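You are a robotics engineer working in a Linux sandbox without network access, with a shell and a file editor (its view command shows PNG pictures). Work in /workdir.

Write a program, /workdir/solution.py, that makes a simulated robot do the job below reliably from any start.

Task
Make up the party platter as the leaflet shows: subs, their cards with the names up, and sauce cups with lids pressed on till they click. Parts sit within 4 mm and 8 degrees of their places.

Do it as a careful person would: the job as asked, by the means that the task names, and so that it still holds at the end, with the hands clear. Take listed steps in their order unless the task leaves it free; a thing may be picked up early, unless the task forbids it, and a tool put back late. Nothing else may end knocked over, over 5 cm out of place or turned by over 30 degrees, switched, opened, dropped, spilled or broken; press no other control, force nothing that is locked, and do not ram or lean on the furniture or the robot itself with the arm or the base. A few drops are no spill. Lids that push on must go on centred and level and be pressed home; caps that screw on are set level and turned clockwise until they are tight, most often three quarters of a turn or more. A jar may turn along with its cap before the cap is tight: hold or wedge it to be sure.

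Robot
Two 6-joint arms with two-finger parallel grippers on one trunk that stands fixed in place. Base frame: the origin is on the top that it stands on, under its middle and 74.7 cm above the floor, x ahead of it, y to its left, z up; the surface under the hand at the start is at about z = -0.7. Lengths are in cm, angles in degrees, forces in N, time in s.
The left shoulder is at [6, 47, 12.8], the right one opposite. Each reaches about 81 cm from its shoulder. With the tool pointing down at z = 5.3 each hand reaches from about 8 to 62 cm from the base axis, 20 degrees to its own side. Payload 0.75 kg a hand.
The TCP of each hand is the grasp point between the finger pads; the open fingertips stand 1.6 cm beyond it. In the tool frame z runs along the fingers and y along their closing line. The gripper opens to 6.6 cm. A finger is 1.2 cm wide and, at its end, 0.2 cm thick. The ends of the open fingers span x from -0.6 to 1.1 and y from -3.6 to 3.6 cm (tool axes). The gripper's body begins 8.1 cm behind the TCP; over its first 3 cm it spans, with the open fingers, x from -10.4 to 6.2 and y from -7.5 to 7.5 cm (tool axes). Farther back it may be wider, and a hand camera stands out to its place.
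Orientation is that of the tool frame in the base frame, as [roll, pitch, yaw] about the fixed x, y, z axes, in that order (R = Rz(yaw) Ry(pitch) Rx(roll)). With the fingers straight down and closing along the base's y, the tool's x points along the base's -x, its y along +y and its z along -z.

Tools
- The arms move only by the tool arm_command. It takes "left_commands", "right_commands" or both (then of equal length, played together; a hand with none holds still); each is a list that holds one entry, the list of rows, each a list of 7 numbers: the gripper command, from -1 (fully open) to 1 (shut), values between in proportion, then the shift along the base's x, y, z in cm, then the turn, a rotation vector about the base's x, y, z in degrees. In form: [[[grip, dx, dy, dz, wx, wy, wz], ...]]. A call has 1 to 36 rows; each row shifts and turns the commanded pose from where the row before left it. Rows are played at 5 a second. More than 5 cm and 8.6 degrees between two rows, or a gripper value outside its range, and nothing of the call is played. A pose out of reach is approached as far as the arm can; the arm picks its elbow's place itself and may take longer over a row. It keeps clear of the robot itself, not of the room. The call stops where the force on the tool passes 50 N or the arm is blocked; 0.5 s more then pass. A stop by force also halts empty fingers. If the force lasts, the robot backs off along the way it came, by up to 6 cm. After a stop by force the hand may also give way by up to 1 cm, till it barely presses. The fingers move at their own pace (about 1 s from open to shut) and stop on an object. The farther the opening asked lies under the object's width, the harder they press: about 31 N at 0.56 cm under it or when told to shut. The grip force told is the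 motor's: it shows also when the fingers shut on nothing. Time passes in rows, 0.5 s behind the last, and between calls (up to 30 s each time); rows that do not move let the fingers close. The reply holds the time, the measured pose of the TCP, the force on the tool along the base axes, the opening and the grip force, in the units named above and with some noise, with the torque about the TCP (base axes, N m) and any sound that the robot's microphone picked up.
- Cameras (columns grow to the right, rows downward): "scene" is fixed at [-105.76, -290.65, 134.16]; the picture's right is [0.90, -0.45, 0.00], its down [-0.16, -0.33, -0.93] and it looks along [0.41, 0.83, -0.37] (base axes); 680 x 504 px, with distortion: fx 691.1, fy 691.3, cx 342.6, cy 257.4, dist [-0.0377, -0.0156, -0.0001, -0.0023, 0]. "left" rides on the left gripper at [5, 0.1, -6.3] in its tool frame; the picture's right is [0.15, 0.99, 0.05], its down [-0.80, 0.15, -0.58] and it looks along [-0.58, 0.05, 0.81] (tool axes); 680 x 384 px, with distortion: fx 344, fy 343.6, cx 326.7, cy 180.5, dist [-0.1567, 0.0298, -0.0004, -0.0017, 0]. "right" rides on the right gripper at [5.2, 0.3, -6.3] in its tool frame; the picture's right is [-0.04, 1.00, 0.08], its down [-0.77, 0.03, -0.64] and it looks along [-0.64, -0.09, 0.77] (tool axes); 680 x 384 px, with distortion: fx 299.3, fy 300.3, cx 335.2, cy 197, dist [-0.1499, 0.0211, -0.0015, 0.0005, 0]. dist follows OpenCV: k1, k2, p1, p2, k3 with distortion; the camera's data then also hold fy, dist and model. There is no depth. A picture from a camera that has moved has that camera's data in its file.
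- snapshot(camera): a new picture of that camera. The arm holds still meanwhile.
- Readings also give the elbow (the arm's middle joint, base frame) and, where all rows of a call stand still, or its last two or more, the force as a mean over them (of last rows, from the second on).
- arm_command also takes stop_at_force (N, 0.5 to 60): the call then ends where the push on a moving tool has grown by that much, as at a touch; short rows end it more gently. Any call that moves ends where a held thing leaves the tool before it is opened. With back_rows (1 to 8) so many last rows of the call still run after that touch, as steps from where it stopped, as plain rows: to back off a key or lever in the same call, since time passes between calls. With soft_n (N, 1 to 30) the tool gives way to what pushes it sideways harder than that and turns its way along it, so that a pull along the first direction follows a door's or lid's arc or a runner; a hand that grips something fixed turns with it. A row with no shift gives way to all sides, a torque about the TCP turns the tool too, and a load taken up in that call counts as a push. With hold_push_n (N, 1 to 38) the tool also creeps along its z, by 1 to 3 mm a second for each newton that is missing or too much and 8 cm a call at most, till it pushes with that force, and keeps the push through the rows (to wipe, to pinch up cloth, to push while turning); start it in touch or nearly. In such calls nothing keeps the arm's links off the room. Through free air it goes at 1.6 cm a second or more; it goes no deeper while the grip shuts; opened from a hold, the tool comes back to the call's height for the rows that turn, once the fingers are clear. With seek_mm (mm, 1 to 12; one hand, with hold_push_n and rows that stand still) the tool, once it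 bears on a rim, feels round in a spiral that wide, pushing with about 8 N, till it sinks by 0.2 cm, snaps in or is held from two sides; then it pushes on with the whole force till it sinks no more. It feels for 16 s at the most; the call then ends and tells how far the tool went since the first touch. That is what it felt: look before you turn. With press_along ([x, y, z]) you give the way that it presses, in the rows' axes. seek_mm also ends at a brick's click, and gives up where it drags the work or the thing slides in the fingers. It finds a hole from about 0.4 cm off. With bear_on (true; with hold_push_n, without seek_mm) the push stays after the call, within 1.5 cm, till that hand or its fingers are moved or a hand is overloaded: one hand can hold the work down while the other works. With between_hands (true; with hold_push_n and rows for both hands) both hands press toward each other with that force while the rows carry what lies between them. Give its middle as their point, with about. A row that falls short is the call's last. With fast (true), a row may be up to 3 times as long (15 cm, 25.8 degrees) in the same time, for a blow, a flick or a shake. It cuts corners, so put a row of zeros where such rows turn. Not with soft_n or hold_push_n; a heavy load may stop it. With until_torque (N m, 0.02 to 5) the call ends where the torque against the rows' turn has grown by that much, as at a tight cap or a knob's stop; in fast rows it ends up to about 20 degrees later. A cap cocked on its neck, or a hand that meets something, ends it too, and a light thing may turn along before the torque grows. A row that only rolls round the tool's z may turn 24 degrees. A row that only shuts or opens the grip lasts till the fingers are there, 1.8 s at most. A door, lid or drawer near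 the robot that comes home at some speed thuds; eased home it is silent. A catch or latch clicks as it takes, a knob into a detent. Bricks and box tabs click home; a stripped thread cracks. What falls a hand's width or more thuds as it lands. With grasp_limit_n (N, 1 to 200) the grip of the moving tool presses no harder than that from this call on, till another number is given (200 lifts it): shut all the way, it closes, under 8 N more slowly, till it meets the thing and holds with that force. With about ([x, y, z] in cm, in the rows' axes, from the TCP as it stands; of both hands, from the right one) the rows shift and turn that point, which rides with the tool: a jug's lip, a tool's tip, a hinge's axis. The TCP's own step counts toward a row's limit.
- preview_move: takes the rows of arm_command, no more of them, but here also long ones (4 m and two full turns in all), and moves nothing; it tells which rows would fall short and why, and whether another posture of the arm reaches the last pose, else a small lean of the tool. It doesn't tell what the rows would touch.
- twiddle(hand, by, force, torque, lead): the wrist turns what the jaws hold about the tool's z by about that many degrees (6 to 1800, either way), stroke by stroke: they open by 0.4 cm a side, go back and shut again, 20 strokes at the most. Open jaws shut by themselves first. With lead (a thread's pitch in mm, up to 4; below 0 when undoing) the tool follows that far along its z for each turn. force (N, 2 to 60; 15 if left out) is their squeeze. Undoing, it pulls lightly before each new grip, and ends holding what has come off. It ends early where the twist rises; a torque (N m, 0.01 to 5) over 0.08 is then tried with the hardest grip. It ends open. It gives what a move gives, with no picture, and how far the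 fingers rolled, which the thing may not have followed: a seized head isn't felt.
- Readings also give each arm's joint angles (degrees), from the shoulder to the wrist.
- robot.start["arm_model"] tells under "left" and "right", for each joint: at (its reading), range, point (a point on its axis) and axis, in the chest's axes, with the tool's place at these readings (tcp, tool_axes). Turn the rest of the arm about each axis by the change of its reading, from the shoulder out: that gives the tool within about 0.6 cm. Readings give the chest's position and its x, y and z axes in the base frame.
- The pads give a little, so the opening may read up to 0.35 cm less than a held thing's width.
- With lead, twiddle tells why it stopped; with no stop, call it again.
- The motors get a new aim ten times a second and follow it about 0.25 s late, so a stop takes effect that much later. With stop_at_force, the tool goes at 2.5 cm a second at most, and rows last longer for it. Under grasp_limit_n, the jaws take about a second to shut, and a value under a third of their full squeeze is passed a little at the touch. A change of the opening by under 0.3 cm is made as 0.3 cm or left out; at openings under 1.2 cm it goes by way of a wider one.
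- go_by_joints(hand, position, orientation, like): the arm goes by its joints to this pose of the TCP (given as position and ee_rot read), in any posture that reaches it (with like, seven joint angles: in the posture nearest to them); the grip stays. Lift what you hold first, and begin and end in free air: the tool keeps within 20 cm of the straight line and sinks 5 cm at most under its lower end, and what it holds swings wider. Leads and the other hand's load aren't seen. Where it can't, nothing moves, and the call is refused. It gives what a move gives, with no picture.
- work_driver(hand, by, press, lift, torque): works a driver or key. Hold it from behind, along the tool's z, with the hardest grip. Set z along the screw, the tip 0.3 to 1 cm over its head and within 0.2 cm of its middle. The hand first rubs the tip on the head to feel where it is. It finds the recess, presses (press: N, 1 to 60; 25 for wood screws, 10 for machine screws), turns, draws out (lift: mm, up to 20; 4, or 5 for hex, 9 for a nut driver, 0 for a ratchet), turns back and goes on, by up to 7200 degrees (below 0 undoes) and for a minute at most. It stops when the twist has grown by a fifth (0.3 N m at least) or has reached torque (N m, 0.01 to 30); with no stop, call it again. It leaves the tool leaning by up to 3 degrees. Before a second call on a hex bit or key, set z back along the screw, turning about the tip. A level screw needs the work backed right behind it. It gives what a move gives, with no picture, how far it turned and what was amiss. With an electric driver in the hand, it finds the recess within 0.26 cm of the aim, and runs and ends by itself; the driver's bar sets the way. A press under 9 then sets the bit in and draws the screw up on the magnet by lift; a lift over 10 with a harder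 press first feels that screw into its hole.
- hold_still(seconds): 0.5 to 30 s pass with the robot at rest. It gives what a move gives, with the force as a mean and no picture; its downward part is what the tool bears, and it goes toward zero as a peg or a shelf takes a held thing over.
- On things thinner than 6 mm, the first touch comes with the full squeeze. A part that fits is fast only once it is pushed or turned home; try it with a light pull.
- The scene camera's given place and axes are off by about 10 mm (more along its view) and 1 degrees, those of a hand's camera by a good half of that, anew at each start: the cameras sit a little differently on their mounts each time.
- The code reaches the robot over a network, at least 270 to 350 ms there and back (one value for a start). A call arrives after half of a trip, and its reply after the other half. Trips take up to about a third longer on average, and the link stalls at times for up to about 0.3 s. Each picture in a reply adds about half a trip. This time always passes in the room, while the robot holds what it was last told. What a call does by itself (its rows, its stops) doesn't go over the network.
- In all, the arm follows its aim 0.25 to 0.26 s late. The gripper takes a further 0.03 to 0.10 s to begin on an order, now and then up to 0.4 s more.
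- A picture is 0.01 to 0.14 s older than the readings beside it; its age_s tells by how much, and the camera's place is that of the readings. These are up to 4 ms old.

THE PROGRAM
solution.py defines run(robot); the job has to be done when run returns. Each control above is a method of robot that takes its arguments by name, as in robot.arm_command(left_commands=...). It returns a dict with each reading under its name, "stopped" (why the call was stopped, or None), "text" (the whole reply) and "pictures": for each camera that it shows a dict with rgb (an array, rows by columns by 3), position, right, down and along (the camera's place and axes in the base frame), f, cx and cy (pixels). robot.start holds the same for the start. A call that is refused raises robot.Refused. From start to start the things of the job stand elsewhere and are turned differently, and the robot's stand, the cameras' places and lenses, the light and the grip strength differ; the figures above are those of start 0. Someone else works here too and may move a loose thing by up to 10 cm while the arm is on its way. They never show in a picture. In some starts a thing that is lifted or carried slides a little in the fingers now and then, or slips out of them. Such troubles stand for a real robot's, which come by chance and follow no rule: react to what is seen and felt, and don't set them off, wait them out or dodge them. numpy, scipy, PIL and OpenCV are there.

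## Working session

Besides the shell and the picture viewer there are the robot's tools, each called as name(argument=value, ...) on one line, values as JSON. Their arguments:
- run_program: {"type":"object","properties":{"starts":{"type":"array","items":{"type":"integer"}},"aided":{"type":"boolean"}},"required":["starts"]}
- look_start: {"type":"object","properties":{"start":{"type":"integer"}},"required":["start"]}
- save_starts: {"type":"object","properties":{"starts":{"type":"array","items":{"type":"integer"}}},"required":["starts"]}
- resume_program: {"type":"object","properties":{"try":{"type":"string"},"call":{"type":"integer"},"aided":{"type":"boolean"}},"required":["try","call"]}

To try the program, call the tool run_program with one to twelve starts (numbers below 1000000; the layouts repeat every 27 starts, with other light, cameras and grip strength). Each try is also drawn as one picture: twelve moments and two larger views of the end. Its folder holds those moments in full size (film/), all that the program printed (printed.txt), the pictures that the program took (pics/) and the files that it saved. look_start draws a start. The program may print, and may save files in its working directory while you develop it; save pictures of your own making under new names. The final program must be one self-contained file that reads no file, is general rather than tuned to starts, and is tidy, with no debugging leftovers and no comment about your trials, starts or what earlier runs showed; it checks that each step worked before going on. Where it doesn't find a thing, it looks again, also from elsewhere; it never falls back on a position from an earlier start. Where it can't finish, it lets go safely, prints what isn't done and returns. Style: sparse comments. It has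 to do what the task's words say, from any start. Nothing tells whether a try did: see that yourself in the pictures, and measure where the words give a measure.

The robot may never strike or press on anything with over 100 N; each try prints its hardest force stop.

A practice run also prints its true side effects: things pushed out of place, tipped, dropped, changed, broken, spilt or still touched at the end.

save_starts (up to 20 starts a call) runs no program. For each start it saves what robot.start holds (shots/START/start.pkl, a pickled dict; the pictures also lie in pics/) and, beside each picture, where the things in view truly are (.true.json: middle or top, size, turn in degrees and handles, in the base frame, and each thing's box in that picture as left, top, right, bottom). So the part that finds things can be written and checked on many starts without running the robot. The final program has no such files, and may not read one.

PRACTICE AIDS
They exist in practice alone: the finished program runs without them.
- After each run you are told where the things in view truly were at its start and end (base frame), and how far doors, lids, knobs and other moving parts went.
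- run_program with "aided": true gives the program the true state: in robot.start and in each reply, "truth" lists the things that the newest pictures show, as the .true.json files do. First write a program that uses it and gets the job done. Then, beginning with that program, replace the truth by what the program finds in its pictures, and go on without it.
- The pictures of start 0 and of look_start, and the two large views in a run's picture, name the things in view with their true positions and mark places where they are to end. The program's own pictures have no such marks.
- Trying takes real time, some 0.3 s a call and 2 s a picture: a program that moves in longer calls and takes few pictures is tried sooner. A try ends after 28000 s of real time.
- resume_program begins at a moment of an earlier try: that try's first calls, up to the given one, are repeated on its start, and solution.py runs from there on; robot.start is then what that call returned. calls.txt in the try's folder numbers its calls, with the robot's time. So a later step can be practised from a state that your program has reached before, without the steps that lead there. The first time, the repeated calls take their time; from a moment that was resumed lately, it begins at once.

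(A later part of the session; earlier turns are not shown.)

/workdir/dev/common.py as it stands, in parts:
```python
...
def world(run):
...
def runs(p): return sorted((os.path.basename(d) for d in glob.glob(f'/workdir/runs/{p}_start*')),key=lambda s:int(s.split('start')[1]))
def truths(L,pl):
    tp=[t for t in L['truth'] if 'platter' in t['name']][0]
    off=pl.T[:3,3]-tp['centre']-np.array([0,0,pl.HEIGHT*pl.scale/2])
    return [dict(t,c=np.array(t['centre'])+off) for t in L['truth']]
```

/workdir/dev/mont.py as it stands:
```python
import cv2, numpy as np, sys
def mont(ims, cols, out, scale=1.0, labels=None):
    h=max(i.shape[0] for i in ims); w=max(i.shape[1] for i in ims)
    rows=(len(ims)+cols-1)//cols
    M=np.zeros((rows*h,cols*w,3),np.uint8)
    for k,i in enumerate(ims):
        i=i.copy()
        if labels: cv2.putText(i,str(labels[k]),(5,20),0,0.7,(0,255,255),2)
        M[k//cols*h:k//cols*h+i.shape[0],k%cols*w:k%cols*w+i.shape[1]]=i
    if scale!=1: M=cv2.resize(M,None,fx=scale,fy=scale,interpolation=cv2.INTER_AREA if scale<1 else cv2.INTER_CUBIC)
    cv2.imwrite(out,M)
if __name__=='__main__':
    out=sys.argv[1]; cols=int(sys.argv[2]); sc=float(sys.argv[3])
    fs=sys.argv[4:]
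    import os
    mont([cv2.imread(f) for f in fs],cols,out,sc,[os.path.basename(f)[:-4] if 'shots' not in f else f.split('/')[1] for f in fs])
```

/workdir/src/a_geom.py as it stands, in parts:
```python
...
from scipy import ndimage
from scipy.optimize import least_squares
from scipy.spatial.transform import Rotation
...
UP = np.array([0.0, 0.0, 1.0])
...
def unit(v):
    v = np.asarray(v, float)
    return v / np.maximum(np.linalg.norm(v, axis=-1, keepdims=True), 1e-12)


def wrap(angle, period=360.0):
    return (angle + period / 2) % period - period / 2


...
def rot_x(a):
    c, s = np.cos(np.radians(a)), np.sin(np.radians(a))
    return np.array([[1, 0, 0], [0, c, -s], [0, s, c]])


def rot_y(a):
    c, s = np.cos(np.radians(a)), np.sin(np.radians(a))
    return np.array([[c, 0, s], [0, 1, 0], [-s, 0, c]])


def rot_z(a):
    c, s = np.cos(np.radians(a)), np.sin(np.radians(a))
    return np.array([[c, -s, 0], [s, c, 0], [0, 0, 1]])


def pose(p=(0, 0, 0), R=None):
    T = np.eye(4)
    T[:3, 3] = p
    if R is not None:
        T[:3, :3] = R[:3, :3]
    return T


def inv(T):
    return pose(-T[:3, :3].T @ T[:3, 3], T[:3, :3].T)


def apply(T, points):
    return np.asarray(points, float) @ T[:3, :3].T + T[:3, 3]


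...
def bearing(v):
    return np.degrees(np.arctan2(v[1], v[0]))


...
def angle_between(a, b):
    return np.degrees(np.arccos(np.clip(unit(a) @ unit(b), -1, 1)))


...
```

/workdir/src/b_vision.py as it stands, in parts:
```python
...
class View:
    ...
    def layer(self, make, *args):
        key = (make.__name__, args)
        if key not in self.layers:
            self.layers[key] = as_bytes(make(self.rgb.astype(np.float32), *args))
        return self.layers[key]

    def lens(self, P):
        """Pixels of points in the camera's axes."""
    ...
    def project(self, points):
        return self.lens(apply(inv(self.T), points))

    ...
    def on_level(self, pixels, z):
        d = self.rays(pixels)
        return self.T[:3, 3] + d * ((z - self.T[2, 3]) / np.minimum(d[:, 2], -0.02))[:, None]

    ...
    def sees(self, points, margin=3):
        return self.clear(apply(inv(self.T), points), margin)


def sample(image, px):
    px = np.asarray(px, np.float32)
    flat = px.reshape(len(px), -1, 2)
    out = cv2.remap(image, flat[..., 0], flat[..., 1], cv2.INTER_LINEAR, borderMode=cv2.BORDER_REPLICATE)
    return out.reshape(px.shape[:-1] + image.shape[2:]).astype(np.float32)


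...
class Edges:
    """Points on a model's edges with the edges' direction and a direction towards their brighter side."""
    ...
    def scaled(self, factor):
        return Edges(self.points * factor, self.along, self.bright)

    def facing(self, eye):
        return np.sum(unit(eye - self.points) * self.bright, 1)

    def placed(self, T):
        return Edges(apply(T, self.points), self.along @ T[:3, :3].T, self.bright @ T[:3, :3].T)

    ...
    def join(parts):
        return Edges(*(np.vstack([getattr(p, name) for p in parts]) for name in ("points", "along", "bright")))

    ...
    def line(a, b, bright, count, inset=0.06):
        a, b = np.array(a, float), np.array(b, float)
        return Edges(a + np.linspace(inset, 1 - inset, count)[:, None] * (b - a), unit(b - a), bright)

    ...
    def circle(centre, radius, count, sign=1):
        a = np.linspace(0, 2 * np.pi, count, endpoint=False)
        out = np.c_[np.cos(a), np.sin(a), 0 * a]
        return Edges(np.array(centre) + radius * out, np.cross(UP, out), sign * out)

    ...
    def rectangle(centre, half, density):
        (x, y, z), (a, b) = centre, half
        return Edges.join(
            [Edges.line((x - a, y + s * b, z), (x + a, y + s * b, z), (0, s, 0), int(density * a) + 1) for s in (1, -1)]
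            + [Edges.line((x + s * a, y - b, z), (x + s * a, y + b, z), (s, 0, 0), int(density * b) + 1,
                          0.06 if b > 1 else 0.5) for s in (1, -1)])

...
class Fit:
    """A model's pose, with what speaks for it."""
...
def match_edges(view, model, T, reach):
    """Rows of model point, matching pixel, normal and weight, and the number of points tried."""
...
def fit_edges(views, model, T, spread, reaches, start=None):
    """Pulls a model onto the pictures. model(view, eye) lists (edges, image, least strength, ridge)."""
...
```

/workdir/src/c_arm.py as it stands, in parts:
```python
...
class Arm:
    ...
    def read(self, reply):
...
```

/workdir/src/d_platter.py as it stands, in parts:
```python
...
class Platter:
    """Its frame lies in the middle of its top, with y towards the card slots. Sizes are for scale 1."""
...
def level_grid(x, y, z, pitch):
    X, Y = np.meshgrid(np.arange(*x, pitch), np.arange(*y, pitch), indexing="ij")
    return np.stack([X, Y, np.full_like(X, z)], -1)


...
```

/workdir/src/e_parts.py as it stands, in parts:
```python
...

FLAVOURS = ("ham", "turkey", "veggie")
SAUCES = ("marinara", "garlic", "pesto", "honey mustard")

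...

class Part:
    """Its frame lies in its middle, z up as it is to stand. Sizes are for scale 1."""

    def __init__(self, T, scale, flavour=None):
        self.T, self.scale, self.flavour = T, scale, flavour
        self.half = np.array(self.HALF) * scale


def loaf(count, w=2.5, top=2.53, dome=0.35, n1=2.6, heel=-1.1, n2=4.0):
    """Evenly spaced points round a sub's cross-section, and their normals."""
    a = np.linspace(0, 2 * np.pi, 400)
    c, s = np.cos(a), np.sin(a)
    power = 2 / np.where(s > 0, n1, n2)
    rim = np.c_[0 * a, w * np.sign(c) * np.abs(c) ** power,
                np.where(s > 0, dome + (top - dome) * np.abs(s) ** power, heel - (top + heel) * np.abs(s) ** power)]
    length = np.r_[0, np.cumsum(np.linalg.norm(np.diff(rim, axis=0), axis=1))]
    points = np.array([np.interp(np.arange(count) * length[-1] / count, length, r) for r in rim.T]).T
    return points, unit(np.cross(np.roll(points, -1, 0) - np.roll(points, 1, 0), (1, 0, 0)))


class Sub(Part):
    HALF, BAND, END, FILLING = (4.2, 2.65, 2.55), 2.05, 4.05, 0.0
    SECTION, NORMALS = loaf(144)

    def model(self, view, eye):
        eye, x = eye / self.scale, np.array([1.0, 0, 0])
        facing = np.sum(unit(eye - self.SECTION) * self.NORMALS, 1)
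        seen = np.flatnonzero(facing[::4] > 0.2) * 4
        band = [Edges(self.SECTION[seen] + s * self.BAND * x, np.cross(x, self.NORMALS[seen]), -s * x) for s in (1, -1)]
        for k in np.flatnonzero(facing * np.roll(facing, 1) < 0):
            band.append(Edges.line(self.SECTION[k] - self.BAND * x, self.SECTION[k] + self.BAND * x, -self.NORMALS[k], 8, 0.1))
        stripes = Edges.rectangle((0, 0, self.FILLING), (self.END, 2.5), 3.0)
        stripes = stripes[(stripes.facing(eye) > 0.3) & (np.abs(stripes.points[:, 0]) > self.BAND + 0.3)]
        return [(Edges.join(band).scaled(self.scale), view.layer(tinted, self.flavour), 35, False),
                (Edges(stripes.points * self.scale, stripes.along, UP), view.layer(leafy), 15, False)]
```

View /tmp/m.png

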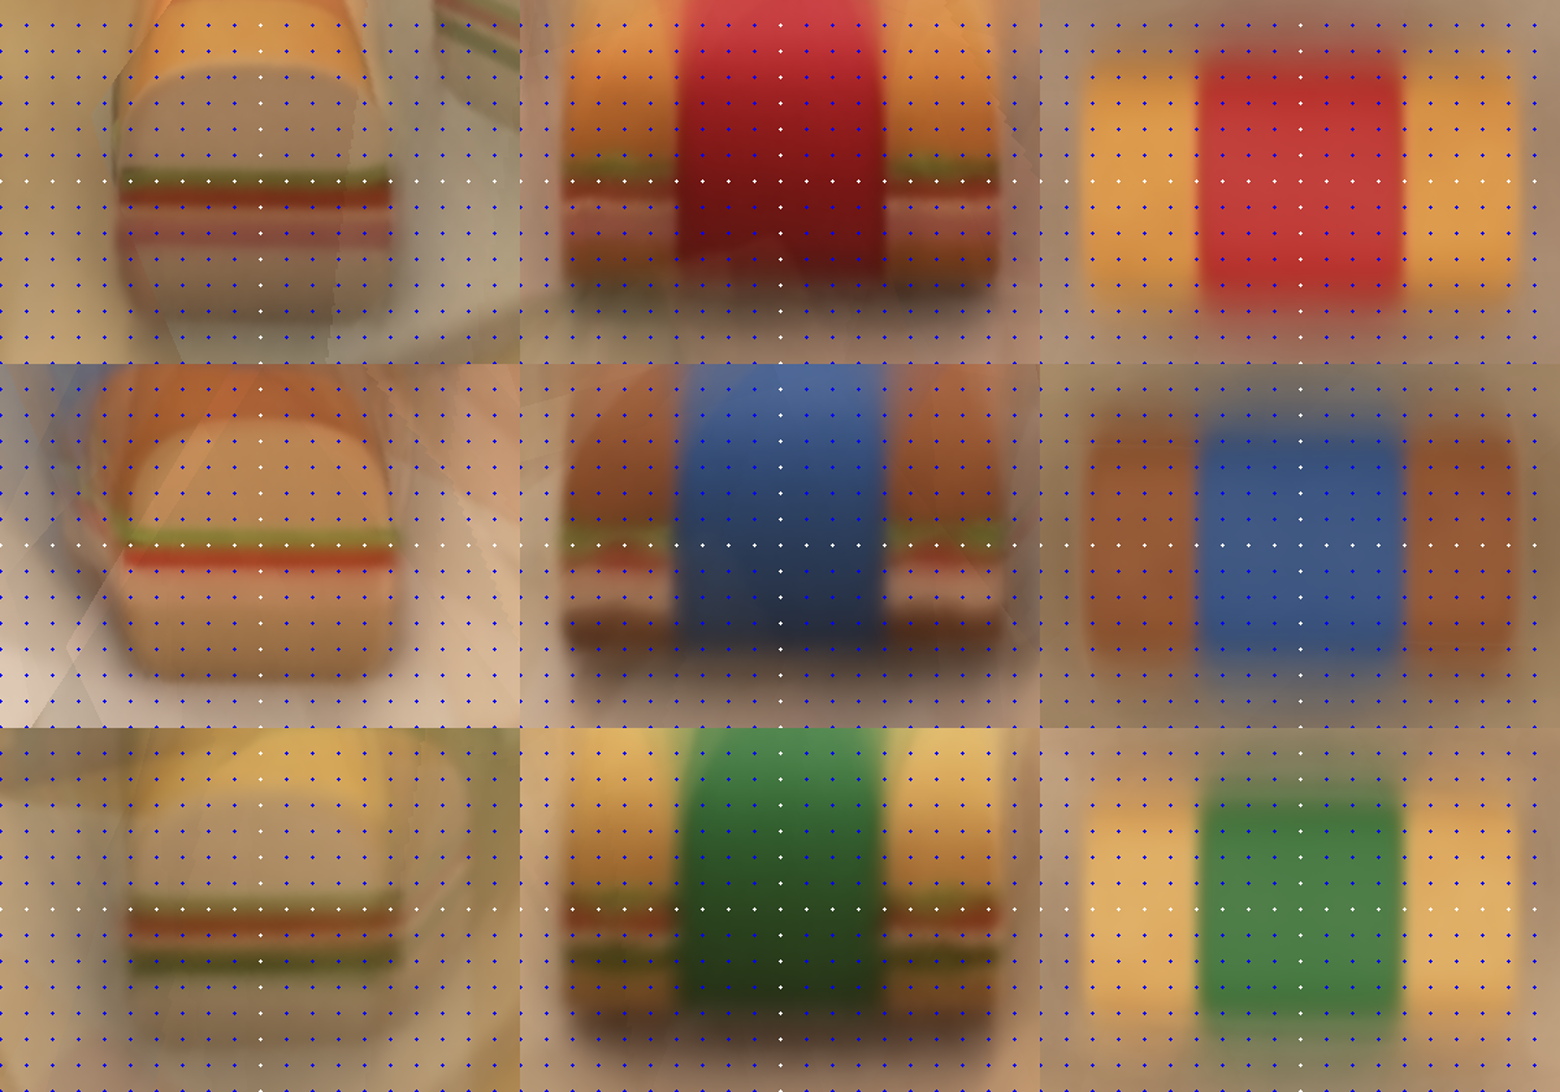

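```bash
cd /workdir/dev && cat > shape.py <<'E'
from common import *
def soft(p,vs):
    tot=0;n=0
    for v in vs:
        T=inv(v.T)@p.T; f,tried=match_edges(v,p.model,T,4)
        miss=np.sum((f[:,3:5]-v.lens(apply(T,f[:,:3])))*f[:,5:7],1)
        tot+=np.exp(-(miss/1.3)**2).sum(); n+=tried
    return tot/max(n,1)
def tune(data,setp,x,steps,spread,rounds=6):
    x=np.array(x,float); steps=np.array(steps,float)
    def obj(x):
        setp(x); return np.mean([soft(p,vs) for p,vs,T in data])
    for r in range(rounds):
        setp(x); sh=[]
        for p,vs,T in data:
            f=fit_edges(vs,p.model,T,spread,(6,4,3) if r==0 else (3,),p.T); p.T=f.T; sh.append(f.share)
        c=obj(x); print(r,np.round(x,3).tolist(),round(c,3),round(np.mean(sh),3),'dz',np.mean([p.T[2,3]-T[2,3] for p,vs,T in data]).round(3))
        for k in range(len(x)):
            d=np.eye(len(x))[k]*steps[k]; a,b=obj(x-d),obj(x+d)
            t=np.clip(0.5*(a-b)/min(a+b-2*c,-1e-9),-1.5,1.5); x=x+t*d; c=obj(x)
    return x
def gather(name,make,hand,far=36,most=20):
    data=[]
    for run in runs('013'):
        L,arms,views,pl=world(run); s=pl.scale
        for t in truths(L,pl):
            if not t['name'].endswith(name) or t['tilt']>2: continue
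            p=make(pose(t['c'],rot_z(t['yaw'])),s,t['name'].split()[0])
            vs=[v for v in views if v.hand==hand and v.sees(t['c']) and np.linalg.norm(v.T[:3,3]-t['c'])<far]
            if len(vs)>=3: data.append((p,vs,p.T))
    return sorted(data,key=lambda d:-len(d[1]))[:most]
if __name__=='__main__':
    def setp(x):
        Sub.SECTION,Sub.NORMALS=loaf(144,*x[:6]); Sub.BAND,Sub.END,Sub.FILLING=x[6:]
    tune(gather('sub',Sub,'left'),setp,(2.65,2.53,.3,2.6,-1.1,4,1.95,4.2,0),(.05,.05,.2,.2,.3,.7,.04,.1,.06),(.5,.5,.01,.02,.02,3))
E
sed -i 's/(self.END, 2.5), 3.0)/(self.END, 2.65), 3.0)/' ../src/e_parts.py; time python3 shape.py
```

```text
0 [2.65, 2.53, 0.3, 2.6, -1.1, 4.0, 1.95, 4.2, 0.0] 0.823 0.907 dz 0.015
1 [2.66, 2.552, 0.307, 2.627, -0.65, 3.879, 1.947, 4.126, 0.049] 0.858 0.938 dz 0.008
2 [2.669, 2.567, 0.27, 2.655, -0.39, 4.002, 1.946, 4.147, 0.092] 0.867 0.946 dz 0.005
3 [2.675, 2.576, 0.226, 2.683, -0.256, 4.043, 1.945, 4.167, 0.117] 0.871 0.951 dz 0.003
4 [2.679, 2.58, 0.179, 2.709, -0.157, 4.099, 1.944, 4.18, 0.141] 0.874 0.953 dz 0.002
5 [2.683, 2.582, 0.13, 2.735, -0.077, 4.142, 1.944, 4.192, 0.154] 0.875 0.954 dz 0.002
real	0m39.960s
user	0m39.055s
sys	0m0.206s
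```

```bash
cd /workdir && python3 - <<'E'
s=open('src/e_parts.py').read()
a=s.index('def loaf'); b=s.index('    length = np.r_[0')
s=s[:a]+'''def loaf(count):
    """Evenly spaced points round a sub's cross-section, and their normals."""
    a = np.linspace(0, 2 * np.pi, 800)
    rim = np.c_[0 * a, np.cos(a), np.sin(a)]
    rim = np.sign(rim) * np.abs(rim) ** (2 / np.where(rim[:, 2:] > 0, 2.8, 4.25)) * [0, 2.68, 2.58]
'''+s[b:]
s=s.replace("2.05, 4.05, 0.0","1.945, 4.2, 0.16")
s+='''

def upright_frame(half_width, low, high, y, density):
    edges = Edges.rectangle((0, (low + high) / 2, -y), (half_width, (high - low) / 2), density)
    return edges.placed(pose(R=rot_x(90)))


class Card(Part):
    HALF, LABEL = (3.15, 0.125, 3.95), (2.75, 1.6, 3.65)
    BODY = (3.15, 3.95, 0.125)

    def model(self, view, eye):
        eye = eye / self.scale
        front = np.sign(eye[1]) * self.BODY[2]
        rim = upright_frame(self.BODY[0], -2.4, self.BODY[1], 0, 4)
        rim = rim[rim.bright[:, 2] > -0.5]
        rim.points[:, 1] = np.where(rim.facing(eye) > 0, -front, front)
        parts = [Edges(rim.points, rim.along, -rim.bright)]
        if abs(unit(eye)[1]) > 0.2:
            parts.append(upright_frame(*self.LABEL, front, 4))
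        return [(Edges.join(parts).scaled(self.scale), view.layer(tinted, self.flavour), 25, False)]


class Round(Part):
    def model(self, view, eye):
        rim = Edges.circle((0, 0, self.RIM[1]), self.RIM[0], 48).scaled(self.scale)
        return [(rim, view.layer(pale), 3 + view.grain, True)]


class Cup(Round):
    HALF, RIM = (2.68, 2.68, 1.8), (2.6, 1.7)


class Lid(Round):
    HALF, RIM = (3.0, 3.0, 0.5), (2.87, 0.4)
'''
open('src/e_parts.py','w').write(s)
E
cd dev; cat > shape2.py <<'E'
from shape import *
def setp(x): Card.LABEL=x[:3]; Card.BODY=x[3:]
tune(gather('card',Card,'right'),setp,(2.75,1.5,3.65,3.15,3.95,.125),(.05,.08,.05,.05,.05,.03),(.5,.5,.01,.02,.02,3))
for K,n in ((Cup,'cup'),(Lid,'lid')):
    def setp(x): K.RIM=x
    tune(gather(n,K,'right',most=30),setp,K.RIM,(.04,.1),(.5,.5,.01,.02,.02,.01),5)
E
time python3 shape2.py
```

```text
0 [2.75, 1.5, 3.65, 3.15, 3.95, 0.125] 0.653 0.717 dz -0.006
1 [2.812, 1.38, 3.618, 3.09, 3.96, 0.13] 0.717 0.787 dz -0.005
2 [2.798, 1.26, 3.616, 3.081, 3.95, 0.134] 0.761 0.854 dz -0.006
3 [2.792, 1.14, 3.622, 3.075, 3.947, 0.131] 0.809 0.904 dz -0.008
4 [2.793, 1.087, 3.618, 3.076, 3.949, 0.124] 0.818 0.912 dz -0.008
5 [2.793, 1.063, 3.604, 3.08, 3.95, 0.118] 0.823 0.914 dz -0.006
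0 [2.6, 1.7] 0.714 0.8 dz 0.015
1 [2.619, 1.792] 0.783 0.842 dz 0.01
2 [2.613, 1.83] 0.799 0.852 dz 0.007
3 [2.61, 1.853] 0.805 0.854 dz 0.005
4 [2.608, 1.868] 0.807 0.857 dz 0.003
0 [2.87, 0.4] 0.804 0.935 dz -0.01
1 [2.81, 0.344] 0.925 0.984 dz -0.005
2 [2.821, 0.316] 0.937 0.986 dz -0.005
3 [2.824, 0.298] 0.94 0.986 dz -0.004
4 [2.826, 0.286] 0.942 0.986 dz -0.003
real	0m32.754s
user	0m32.453s
sys	0m0.358s
```

```bash
cd /workdir && python3 - <<'E'
s=open('src/e_parts.py').read()
a=s.index('class Part:')
s=s[:a]+'''def chroma(rgb):
    return -np.diff(rgb, axis=-1) / (rgb.max(-1, keepdims=True) + 20)


def name_by_colour(colours, palette):
    """Gives each of the chromas a different name from the palette."""
    cost = np.sum((np.array(colours)[:, None] - np.array(list(palette.values()))) ** 2, 2)
    return [list(palette)[k] for k in linear_sum_assignment(cost)[1]]


def best_views(views, point, count):
    """The views that show the place round a point largest and most nearly whole."""
    ring = Edges.circle(point, 3.0, 8).points
    worth = [v.sees(ring).mean() ** 3 * v.f[0] * (v.T[2, 3] - point[2]) ** 0.5
             / np.linalg.norm(v.T[:3, 3] - point) ** 1.5 if v.T[2, 3] > point[2] else 0 for v in views]
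    return [views[k] for k in np.argsort(worth)[::-1][:count] if worth[k] > 0.15 * max(worth)]


class Solid:
    """A box, to keep the hands off, with its upright edges rounded."""

    def __init__(self, T, half, rounding=0.0):
        self.T, self.half, self.rounding = T, np.array(half, float), rounding

    def distance(self, points):
        q = np.abs(apply(inv(self.T), points)) - self.half
        x, y, z = q[..., 0] + self.rounding, q[..., 1] + self.rounding, q[..., 2]
        side = np.hypot(np.maximum(x, 0), np.maximum(y, 0)) + np.minimum(np.maximum(x, y), 0) - self.rounding
        return np.hypot(np.maximum(side, 0), np.maximum(z, 0)) + np.minimum(np.maximum(side, z), 0)


class Part:
    """Its frame lies in its middle, z up as it is to stand. Sizes are for scale 1."""

    def __init__(self, T, scale, flavour=None):
        self.T, self.scale, self.flavour = T, scale, flavour
        self.half = np.array(self.HALF) * scale
        self.fit = Fit(T)

    def __str__(self):
        return f"{self.flavour or 'sauce'} {type(self).__name__.lower()}"

    @property
    def at(self):
        return self.T[:3, 3]

    def solid(self):
        return Solid(self.T, self.half)


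class Coloured(Part):
    """A part that is found by its flavour's colour."""

    @classmethod
    def search(cls, views, scale, table, within, flavour):
        seeds, found = [], []
        for view in views:
            mask = cv2.morphologyEx((view.layer(tinted, flavour) > 158) * view.free, cv2.MORPH_OPEN, np.ones((3, 3)))
            _, _, stats, centres = cv2.connectedComponentsWithStats(mask)
            points = view.on_level(centres, table + 4.5 * scale)
            ranges = np.linalg.norm(points - view.T[:3, 3], axis=1)
            areas = stats[:, 4] * (ranges / view.f[0]) ** 2
            seeds += [(r / min(a, 12), p, view) for p, r, a in zip(points[1:], ranges[1:], areas[1:])
                      if 3 < a < 160 and r < 60 and within(p)]
        tried = []
        for _, point, view in sorted(seeds, key=lambda seed: seed[0]):
            ray = unit(point - view.T[:3, 3])
            if any(np.linalg.norm(point - p) < 2 for p in tried) or any(
                    np.linalg.norm(np.cross(ray, part.at - point)) < 3.2 for part in found if part.fit.share > 0.75):
                continue
            tried.append(point)
            part = cls(pose(point), scale, flavour)
            if part.home_in(best_views(views, point, 5), table) > 0.55 and within(part.at):
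                found.append(part)
        return found

    def agreement(self, views, Ts):
        """How well colour is there, and is missing, where the part at each of the poses would have it so."""
        points, normals, coloured = self.patches()
        P = np.einsum("nij,pj->npi", Ts[:, :3, :3], points * self.scale) + Ts[:, None, :3, 3]
        N = np.einsum("nij,pj->npi", Ts[:, :3, :3], normals)
        there, count = 0, 1e-3
        for view in views:
            seen = view.sees(P) & (np.sum(unit(view.T[:3, 3] - P) * N, 2) > 0.15)
            there = there + seen * (sample(view.layer(tinted, self.flavour), view.project(P)) > 158)
            count = count + seen
        return sum(sign * there[:, k].sum(1) / count[:, k].sum(1) for k, sign in ((coloured, 1), (~coloured, -1)))

    def home_in(self, views, table):
        steps = np.arange(-2.4, 2.5, 0.8)
        for rests in self.rests():
            Ts = np.array([pose((self.at[0] + x, self.at[1] + y, table + z), R) for z, R in rests for x in steps for y in steps])
            scores = self.agreement(views[:3], Ts)
            if scores.max() > 0.5:
                fit = fit_edges(views, self.model, Ts[scores.argmax()], self.LOOSE, (12, 8, 5, 4))
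                self.fit = max(self.fit, fit, key=lambda f: f.merit)
        self.T = self.fit.T
        if self.fit.share > 0.4:
            self.tell_face(views)
        return self.fit.share * (self.fit.hits > 30)

    def tell_face(self, views):
        fits = [fit_edges(views, self.model, self.T @ pose(R=R), (0.5, 0.5, 0.5, 12, 4, 4), (6, 4, 4)) for R in self.FACES]
        self.fit = max(fits, key=lambda f: f.merit)
        self.T = self.fit.T


def loaf(count):
    """Evenly spaced points round a sub's cross-section, and their normals."""
    a = np.linspace(0, 2 * np.pi, 800)
    rim = np.c_[0 * a, np.cos(a), np.sin(a)]
    rim = np.sign(rim) * np.abs(rim) ** (2 / np.where(rim[:, 2:] > 0, 2.8, 4.25)) * [0, 2.68, 2.58]
    length = np.r_[0, np.cumsum(np.linalg.norm(np.diff(rim, axis=0), axis=1))]
    points = np.array([np.interp(np.arange(count) * length[-1] / count, length, r) for r in rim.T]).T
    return points, unit(np.cross(np.roll(points, -1, 0) - np.roll(points, 1, 0), (1, 0, 0)))


class Sub(Coloured):
    HALF, BAND = (4.2, 2.65, 2.55), 1.945
    LOOSE = (1, 1, 1, 15, 12, 15)
    FACES = [rot_x(a) for a in range(0, 360, 45)]
    SECTION, NORMALS = loaf(144)

    def solid(self):
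        return Solid(self.T @ pose(R=rot_y(90)), self.half[::-1], 1.5 * self.scale)

    def rests(self):
        lying = [[(self.half[2] + z, rot_z(yaw)) for z in (0, 1.2) for yaw in range(first, first + 90, 15)] for first in (0, 90)]
        return lying + [[(self.half[0] + z, rot_z(yaw) @ rot_y(90)) for z in (0, 1.2) for yaw in (0, 30, 60)]]

    def patches(self):
        along = np.repeat([-3.8, -2.6, -1.4, 0, 1.4, 2.6, 3.8], 12)
        return (np.tile(self.SECTION[::12], (7, 1)) + along[:, None] * [1, 0, 0], np.tile(self.NORMALS[::12], (7, 1)),
                np.abs(along) < self.BAND)

    def model(self, view, eye):
        eye, x = eye / self.scale, np.array([self.BAND, 0, 0])
        facing = np.sum(unit(eye - self.SECTION) * self.NORMALS, 1)
        seen = np.flatnonzero(facing[::4] > 0.2) * 4
        band = [Edges(self.SECTION[seen] + s * x, np.cross(x, self.NORMALS[seen]), -s * x) for s in (1, -1)]
        for k in np.flatnonzero(facing * np.roll(facing, 1) < 0):
            band.append(Edges.line(self.SECTION[k] - x, self.SECTION[k] + x, -self.NORMALS[k], 8, 0.1))
        # Lettuce lies on tomato all round.
        filling = Edges.rectangle((0, 0, 0.16), self.HALF[:2], 3.0)
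        filling = filling[(filling.facing(eye) > 0.3) & (np.abs(filling.points[:, 0]) > self.BAND + 0.3)]
        return [(Edges.join(band).scaled(self.scale), view.layer(tinted, self.flavour), 35, False),
                (Edges(filling.points * self.scale, filling.along, UP), view.layer(leafy), 15, False)]


def upright_frame(half_width, low, high, y):
    return Edges.rectangle((0, (low + high) / 2, -y), (half_width, (high - low) / 2), 4).placed(pose(R=rot_x(90)))


class Card(Coloured):
    HALF, LABEL = (3.13, 0.125, 3.95), (2.79, 1.06, 3.6)
    LOOSE = (1, 1, 0.5, 3, 3, 15)
    FACES = [np.eye(3), rot_y(180)]

    def rests(self):
        return [[(self.half[2] + 0.45, rot_z(yaw)) for yaw in range(0, 180, 10)],
                [(self.half[1], rot_z(yaw) @ rot_x(90)) for yaw in range(0, 360, 20)]]

    def patches(self):
        points = np.array(list(itertools.product((-4, -2.2, 0, 2.2, 4), (-0.125, 0.125), (-0.6, 0.5, 1.7, 3.0, 3.8))))
        coloured = (np.abs(points[:, 0]) < 3) & ((points[:, 2] < self.LABEL[1]) | (points[:, 2] > self.LABEL[2]))
        return points, np.sign(points) * [0, 1, 0], coloured

    def model(self, view, eye):
        eye = eye / self.scale
        front = np.sign(eye[1]) * self.HALF[1]
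        rim = upright_frame(self.HALF[0], -2.0, self.HALF[2], 0)
        rim = rim[rim.bright[:, 2] > -0.5]
        rim.points[:, 1] = np.where(rim.facing(eye) > 0, -front, front)
        parts = [Edges(rim.points, rim.along, -rim.bright)]
        if abs(unit(eye)[1]) > 0.2:
            parts.append(upright_frame(*self.LABEL, front))
        return [(Edges.join(parts).scaled(self.scale), view.layer(tinted, self.flavour), 25, False)]


class Round(Part):
    """A part that is found by its white rim, given by radius and height."""

    def solid(self):
        return Solid(self.T, self.half, self.half[0])

    def model(self, view, eye):
        rim = Edges.circle((0, 0, self.RIM[1]), self.RIM[0], 48).scaled(self.scale)
        return [(rim, view.layer(pale), 3 + view.grain, True)]

    @classmethod
    def search(cls, views, scale, table, within, flavour=None):
        pitch, level = 0.2, table + (cls.HALF[2] + cls.RIM[1]) * scale
        around = level_grid((-3.6, 3.7), (-3.6, 3.7), 0, pitch)
        off = (np.linalg.norm(around, axis=2) - cls.RIM[0] * scale) / 0.22
        profile = -off * np.exp(-off ** 2 / 2)
        kernel = unit(around) * (profile / np.abs(profile).sum())[..., None]
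        seeds = []
        for view in views:
            x, y, _ = view.T[:3, 3] + 15 * view.T[:3, 2]
            grid = level_grid((x - 30, x + 30), (y - 30, y + 30), level, pitch)
            tone = cv2.GaussianBlur(sample(view.layer(pale), view.project(grid)), (0, 0), 0.7)
            slope = np.array(np.gradient(tone)) * view.sees(grid)
            slope /= np.hypot(*slope) + 2.5
            score = sum(cv2.filter2D(slope[k], -1, kernel[..., k]) for k in (0, 1))
            peaks = (score > 0.15) & (score == cv2.dilate(score, np.ones((15, 15))))
            seeds += [seed for seed in zip(score[peaks], grid[peaks]) if within(seed[1])]
        tried, found = [], []
        for _, point in sorted(seeds, key=lambda seed: -seed[0]):
            if len(tried) < 60 and all(np.linalg.norm(point - p) > 0.9 for p in tried):
                tried.append(point)
                part = cls(pose(point - cls.RIM[1] * scale * UP), scale, flavour)
                near = best_views(views, point, 5)
                part.fit = fit_edges(near, part.model, part.T, (0.6, 0.6, 0.04, 0.6, 0.6, 0.01), (6, 4, 4))
                part.T = part.fit.T
                if part.fit.share > 0.55 and part.fit.hits > 30 and abs(part.at[2] - table - part.half[2]) < 0.9:
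                    part.colour = part.inside(near)
                    found.append(part)
        return found

    def inside(self, views):
        points = apply(self.T, Edges.circle((0, 0, self.half[2] - 0.6), 1.3 * self.scale, 16).points)
        return np.median(np.vstack([chroma(sample(v.rgb, v.project(points)))[v.sees(points)] for v in views]), 0)


class Cup(Round):
    HALF, RIM = (2.68, 2.68, 1.8), (2.61, 1.82)


class Lid(Round):
    HALF, RIM = (3.0, 3.0, 0.5), (2.825, 0.28)


def distinct(parts):
    """Of finds that claim the same place, keeps the best."""
    kept = []
    for part in sorted(parts, key=lambda p: -p.fit.share * min(p.fit.hits, 90) ** 0.3):
        if all(other.solid().distance(part.at) > 1.2 and part.solid().distance(other.at) > 1.2 for other in kept):
            kept.append(part)
    return kept


class Leaflet:
    """Its frame lies in the middle of its lower edge, with y up the sheet."""

    WIDTH, HEIGHT = 42.0, 29.7

    def __init__(self, views, table):
        self.scale, self.T = 0.97, None
        edges = self.outline()[::3]
        Ts = np.array([pose((x, y, table + 0.8), rot_z(yaw - 90) @ rot_x(59))
                       for x in np.arange(44, 68, 1.2) for y in range(-34, 35, 2) for yaw in range(-16, 17, 4)])
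        pairs = [np.einsum("nij,pj->npi", Ts[:, :3, :3], edges.points + d * edges.bright) + Ts[:, None, :3, 3] for d in (1.5, -1.5)]
        views = [v for y in (12, -12) for v in best_views(views, np.array([56, y, table + 4]), 4)]
        score = 0
        for view in views:
            inner, outer = (sample(view.layer(pale), view.project(P)) for P in pairs)
            score = score + np.sum(np.clip(inner - outer, -30, 30) * view.sees(pairs[0]) * view.sees(pairs[1]), 1)
        fits = {}
        for self.scale in np.arange(0.88, 1.09, 0.025):
            fits[self.scale] = fit_edges(views, self.model, Ts[score.argmax()], (2, 1, 1.5, 3, 3, 2), (24, 16, 10, 6))
        self.scale = max(fits, key=lambda s: fits[s].merit)
        self.fit = fits[self.scale]
        self.T = self.fit.T

    def outline(self):
        edges = Edges.rectangle((0, self.HEIGHT / 2, 0), (self.WIDTH / 2, self.HEIGHT / 2), 2).scaled(self.scale)
        return Edges(edges.points, edges.along, -edges.bright)[edges.bright[:, 1] < 0.5]

    def model(self, view, eye):
        return [(self.outline(), view.layer(pale), 8, False)]

    def solid(self):
        half = np.array([self.WIDTH, self.HEIGHT + 2, 8]) * self.scale / 2
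        return Solid(self.T @ pose((0, half[1] - 1, -half[2])), half)

    def plan_at(self):
        return self.T @ pose(np.array([13.4, 4.4, 0]) * self.scale)

    def read_plan(self, views):
        """The flavours of the columns and the sauces of the wells, from the picture from above."""
        size = 0.272 * self.scale
        frame = Platter.RIM[::3].scaled(size)
        for view in best_views(views, self.plan_at()[:3, 3], 4):
            fit = fit_edges([view], lambda v, eye: [(frame, v.grey, 25, False)], self.plan_at(), (1, 1, 1, 2, 2, 2), (10, 6, 4))
            if fit.hits > 0.8 * len(frame):
                spots = np.array(sum(Platter.POCKETS, []) + Platter.WELLS)[:, None] + Edges.circle((0, 0, 0), 1, 8).points
                colours = np.median(chroma(sample(view.rgb, view.project(apply(fit.T, spots * size)))), 1)
                return name_by_colour(colours[:6].reshape(3, 2, 2).mean(1), FLAVOURS), name_by_colour(colours[6:], SAUCES)
'''
s=s.replace('''FLAVOURS = ("ham", "turkey", "veggie")
SAUCES = ("marinara", "garlic", "pesto", "honey mustard")''','''# Typical chromas: red less green and green less blue, over the brightest of the three.
FLAVOURS = {"ham": (0.6, 0.03), "turkey": (-0.16, -0.3), "veggie": (-0.36, 0.37)}
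SAUCES = {"marinara": (0.52, 0.06), "garlic": (0.04, 0.1), "pesto": (-0.09, 0.44), "honey mustard": (0.17, 0.43)}''')
open('src/e_parts.py','w').write(s)
s=open('src/a_geom.py').read()
s=s.replace("import least_squares","import least_squares, linear_sum_assignment")
open('src/a_geom.py','w').write(s)
E
cat > dev/det1.py <<'E'
from common import *
import time
for run in sum((runs(p) if '_' not in p else [p] for p in sys.argv[1:]),[]):
    L,arms,views,pl=world(run); s=pl.scale; table=pl.T[2,3]-pl.HEIGHT*s
    t0=time.time()
    lf=Leaflet(views,table); plan=lf.read_plan(views); t1=time.time()
    def within(p):
        q=apply(inv(lf.T),p)
        return min(np.hypot(*(p-a.kin.shoulder)[:2]) for a in arms)<76 and p[0]>-8 and not (abs(q[0])<21*lf.scale and q[2]<1)
    found=[]
    for K in (Sub,Card):
        for fl in FLAVOURS: found+=K.search(views,s,table,within,fl)
    t2=time.time()
    for K in (Cup,Lid): found+=K.search(views,s,table,within)
    n=len(found); found=distinct(found)
    cups=[p for p in found if isinstance(p,Cup)][:4]
    for c,nm in zip(cups,name_by_colour([c.colour for c in cups],SAUCES)): c.flavour=nm
    print(run,'leaf',round(lf.scale,2),round(lf.fit.share,2),lf.T[:3,3],round(angle_between(lf.T[:3,2],UP)),plan and ''.join(x[0] for x in plan[0]+plan[1]),'t',np.diff([t0,t1,t2,time.time()]),n,len(found))
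    TT=[t for t in truths(L,pl) if t['name'].split()[-1] in('sub','card','cup','lid')]; worst=0; low=1
    for p in found:
        t=min(TT,key=lambda t:np.linalg.norm(t['c']-p.at)); d=p.at-t['c']; tilt=angle_between(p.T[:3,2],UP)
        yaw=wrap(bearing(p.T[:3,0])-t['yaw'],180)*isinstance(p,Coloured)
        ok=str(p).split()[0]==t['name'].split()[0] and str(p).split()[-1]==t['name'].split()[-1] and np.linalg.norm(d)<0.8 and abs(tilt-t['tilt'])<6 and abs(yaw)<5
        if ok: t['ok']=1; worst=max(worst,np.linalg.norm(d)); low=min(low,p.fit.share)
        else: print('   ?',p,p.at,round(p.fit.share,2),p.fit.hits,'tilt',round(tilt),'| near',t['name'],d,t['tilt'],round(yaw))
    for t in TT:
        if 'ok' not in t: print('   MISSED',t['name'],t['c'])
    print('   worst',round(worst,2),'low',round(low,2),len(TT))
E
cd dev; time python3 det1.py 013
```

```text
013_start1 leaf 0.96 1.0 [52.54 19.96  0.24] 60 htvmgph t [1.1  8.57 4.47] 17 17
   ? sauce lid [ 57.49 -10.79   0.07] 0.82 196 tilt 0 | near ham card [ 8.08 -2.03 -3.96] 0 0
   worst 0.23 low 0.55 16
013_start2 leaf 0.96 1.0 [53.01 -7.98 -0.13] 61 htvmgph t [0.92 9.03 4.4 ] 16 16
   ? sauce lid [ 55.13 -37.78  -0.36] 1.0 240 tilt 0 | near turkey card [ 9.04  0.17 -3.94] 0 0
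   ? sauce lid [ 45.47 -58.8   -0.36] 0.98 236 tilt 0 | near sauce lid [20.97  3.14 -0.03] 0 0
   ? veggie sub [54.56 20.98  1.45] 0.76 227 tilt 178 | near veggie sub [ 0.17  0.02 -0.33] 0 0
   MISSED veggie sub [54.39 20.95  1.78]
   MISSED garlic sauce cup [ 26.09 -43.75   0.98]
   worst 0.27 low 0.87 15
013_start3 leaf 0.9 0.62 [46.97 11.15  1.57] 60 None t [ 0.91 11.32  4.62] 16 16
   ? sauce lid [ 26.01 -28.41   0.21] 1.0 240 tilt 1 | near marinara sauce cup [-1.2  -9.46 -1.33] 0 0
   ? sauce lid [ 49.91 -25.19   0.15] 0.94 225 tilt 1 | near ham card [ -1.81 -12.64  -4.1 ] 0 0
   MISSED garlic sauce cup [ 18.81 -15.95   1.55]
   worst 0.15 low 0.9 15
013_start4 leaf 1.01 1.0 [57.39  4.8  -0.59] 60 htvmgph t [ 1.05 11.59  4.75] 16 16
   ? sauce lid [ 64.79 -23.97  -0.53] 0.9 217 tilt 0 | near garlic sauce cup [ 1.28  9.5  -1.38] 0 0
   MISSED garlic sauce cup [ 63.51 -33.47   0.84]
   worst 0.16 low 0.88 16
013_start5 leaf 0.9 0.54 [46.77  1.17  0.66] 62 None t [ 1.03 10.28  4.44] 15 15
   ? sauce lid [ 35.   -38.55   0.05] 0.97 233 tilt 0 | near marinara sauce cup [ 1.59 10.33 -1.3 ] 0 0
   MISSED veggie card [ 36.52 -27.68   3.85]
   MISSED garlic sauce cup [  7.52 -28.68   1.35]
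   worst 0.38 low 0.8 16
013_start6 leaf 0.93 1.0 [57.52  0.27  0.07] 60 htvmgph t [0.95 6.36 4.7 ] 16 16
   ? pesto cup [ 38.48 -58.81   1.11] 1.0 240 tilt 0 | near pesto sauce cup [ 0.96 -0.13 -0.05] 0 0
   ? sauce lid [ 65.69 -31.27  -0.16] 1.0 240 tilt 0 | near turkey card [15.17  2.31 -3.63] 0 0
   ? sauce lid [ 56.21 -50.8   -0.18] 1.0 240 tilt 0 | near turkey card [  5.69 -17.22  -3.64] 0 0
   MISSED garlic sauce cup [ 16.62 -31.38   1.16]
   MISSED pesto sauce cup [ 37.52 -58.68   1.16]
   worst 0.78 low 0.89 15
013_start7 leaf 1.08 0.56 [ 55.71 -11.39  -0.48] 61 htvmgph t [1.03 9.11 4.65] 15 15
   ? veggie sub [56.36 15.75  1.91] 0.75 212 tilt 177 | near veggie sub [ 0.31 -0.27 -0.08] 0 0
   MISSED turkey card [ 44.54 -39.68   3.79]
   MISSED veggie sub [56.04 16.02  1.99]
   MISSED garlic sauce cup [ 15.84 -15.58   1.29]
   worst 0.4 low 0.8 17
013_start8 leaf 1.03 0.99 [51.55  3.14  0.59] 61 htvmgph t [0.96 7.77 4.64] 17 17
   worst 0.17 low 0.61 17
013_start27 leaf 1.06 1.0 [51.79 -1.15 -0.28] 60 htvmgph t [ 1.02 10.39  4.32] 15 15
   ? sauce lid [ 54.25 -39.22  -0.42] 1.0 239 tilt 0 | near turkey card [ 3.21 -8.61 -3.96] 0 0
   ? sauce lid [ 43.89 -44.44  -0.44] 1.0 239 tilt 0 | near veggie card [ -2.45 -14.82  -3.98] 0 0
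   MISSED ham sub [41.74 50.69  1.75]
   MISSED garlic sauce cup [ 19.74 -34.71   0.95]
   worst 0.55 low 0.85 15
real	2m17.505s
user	2m17.620s
sys	0m0.778s
```

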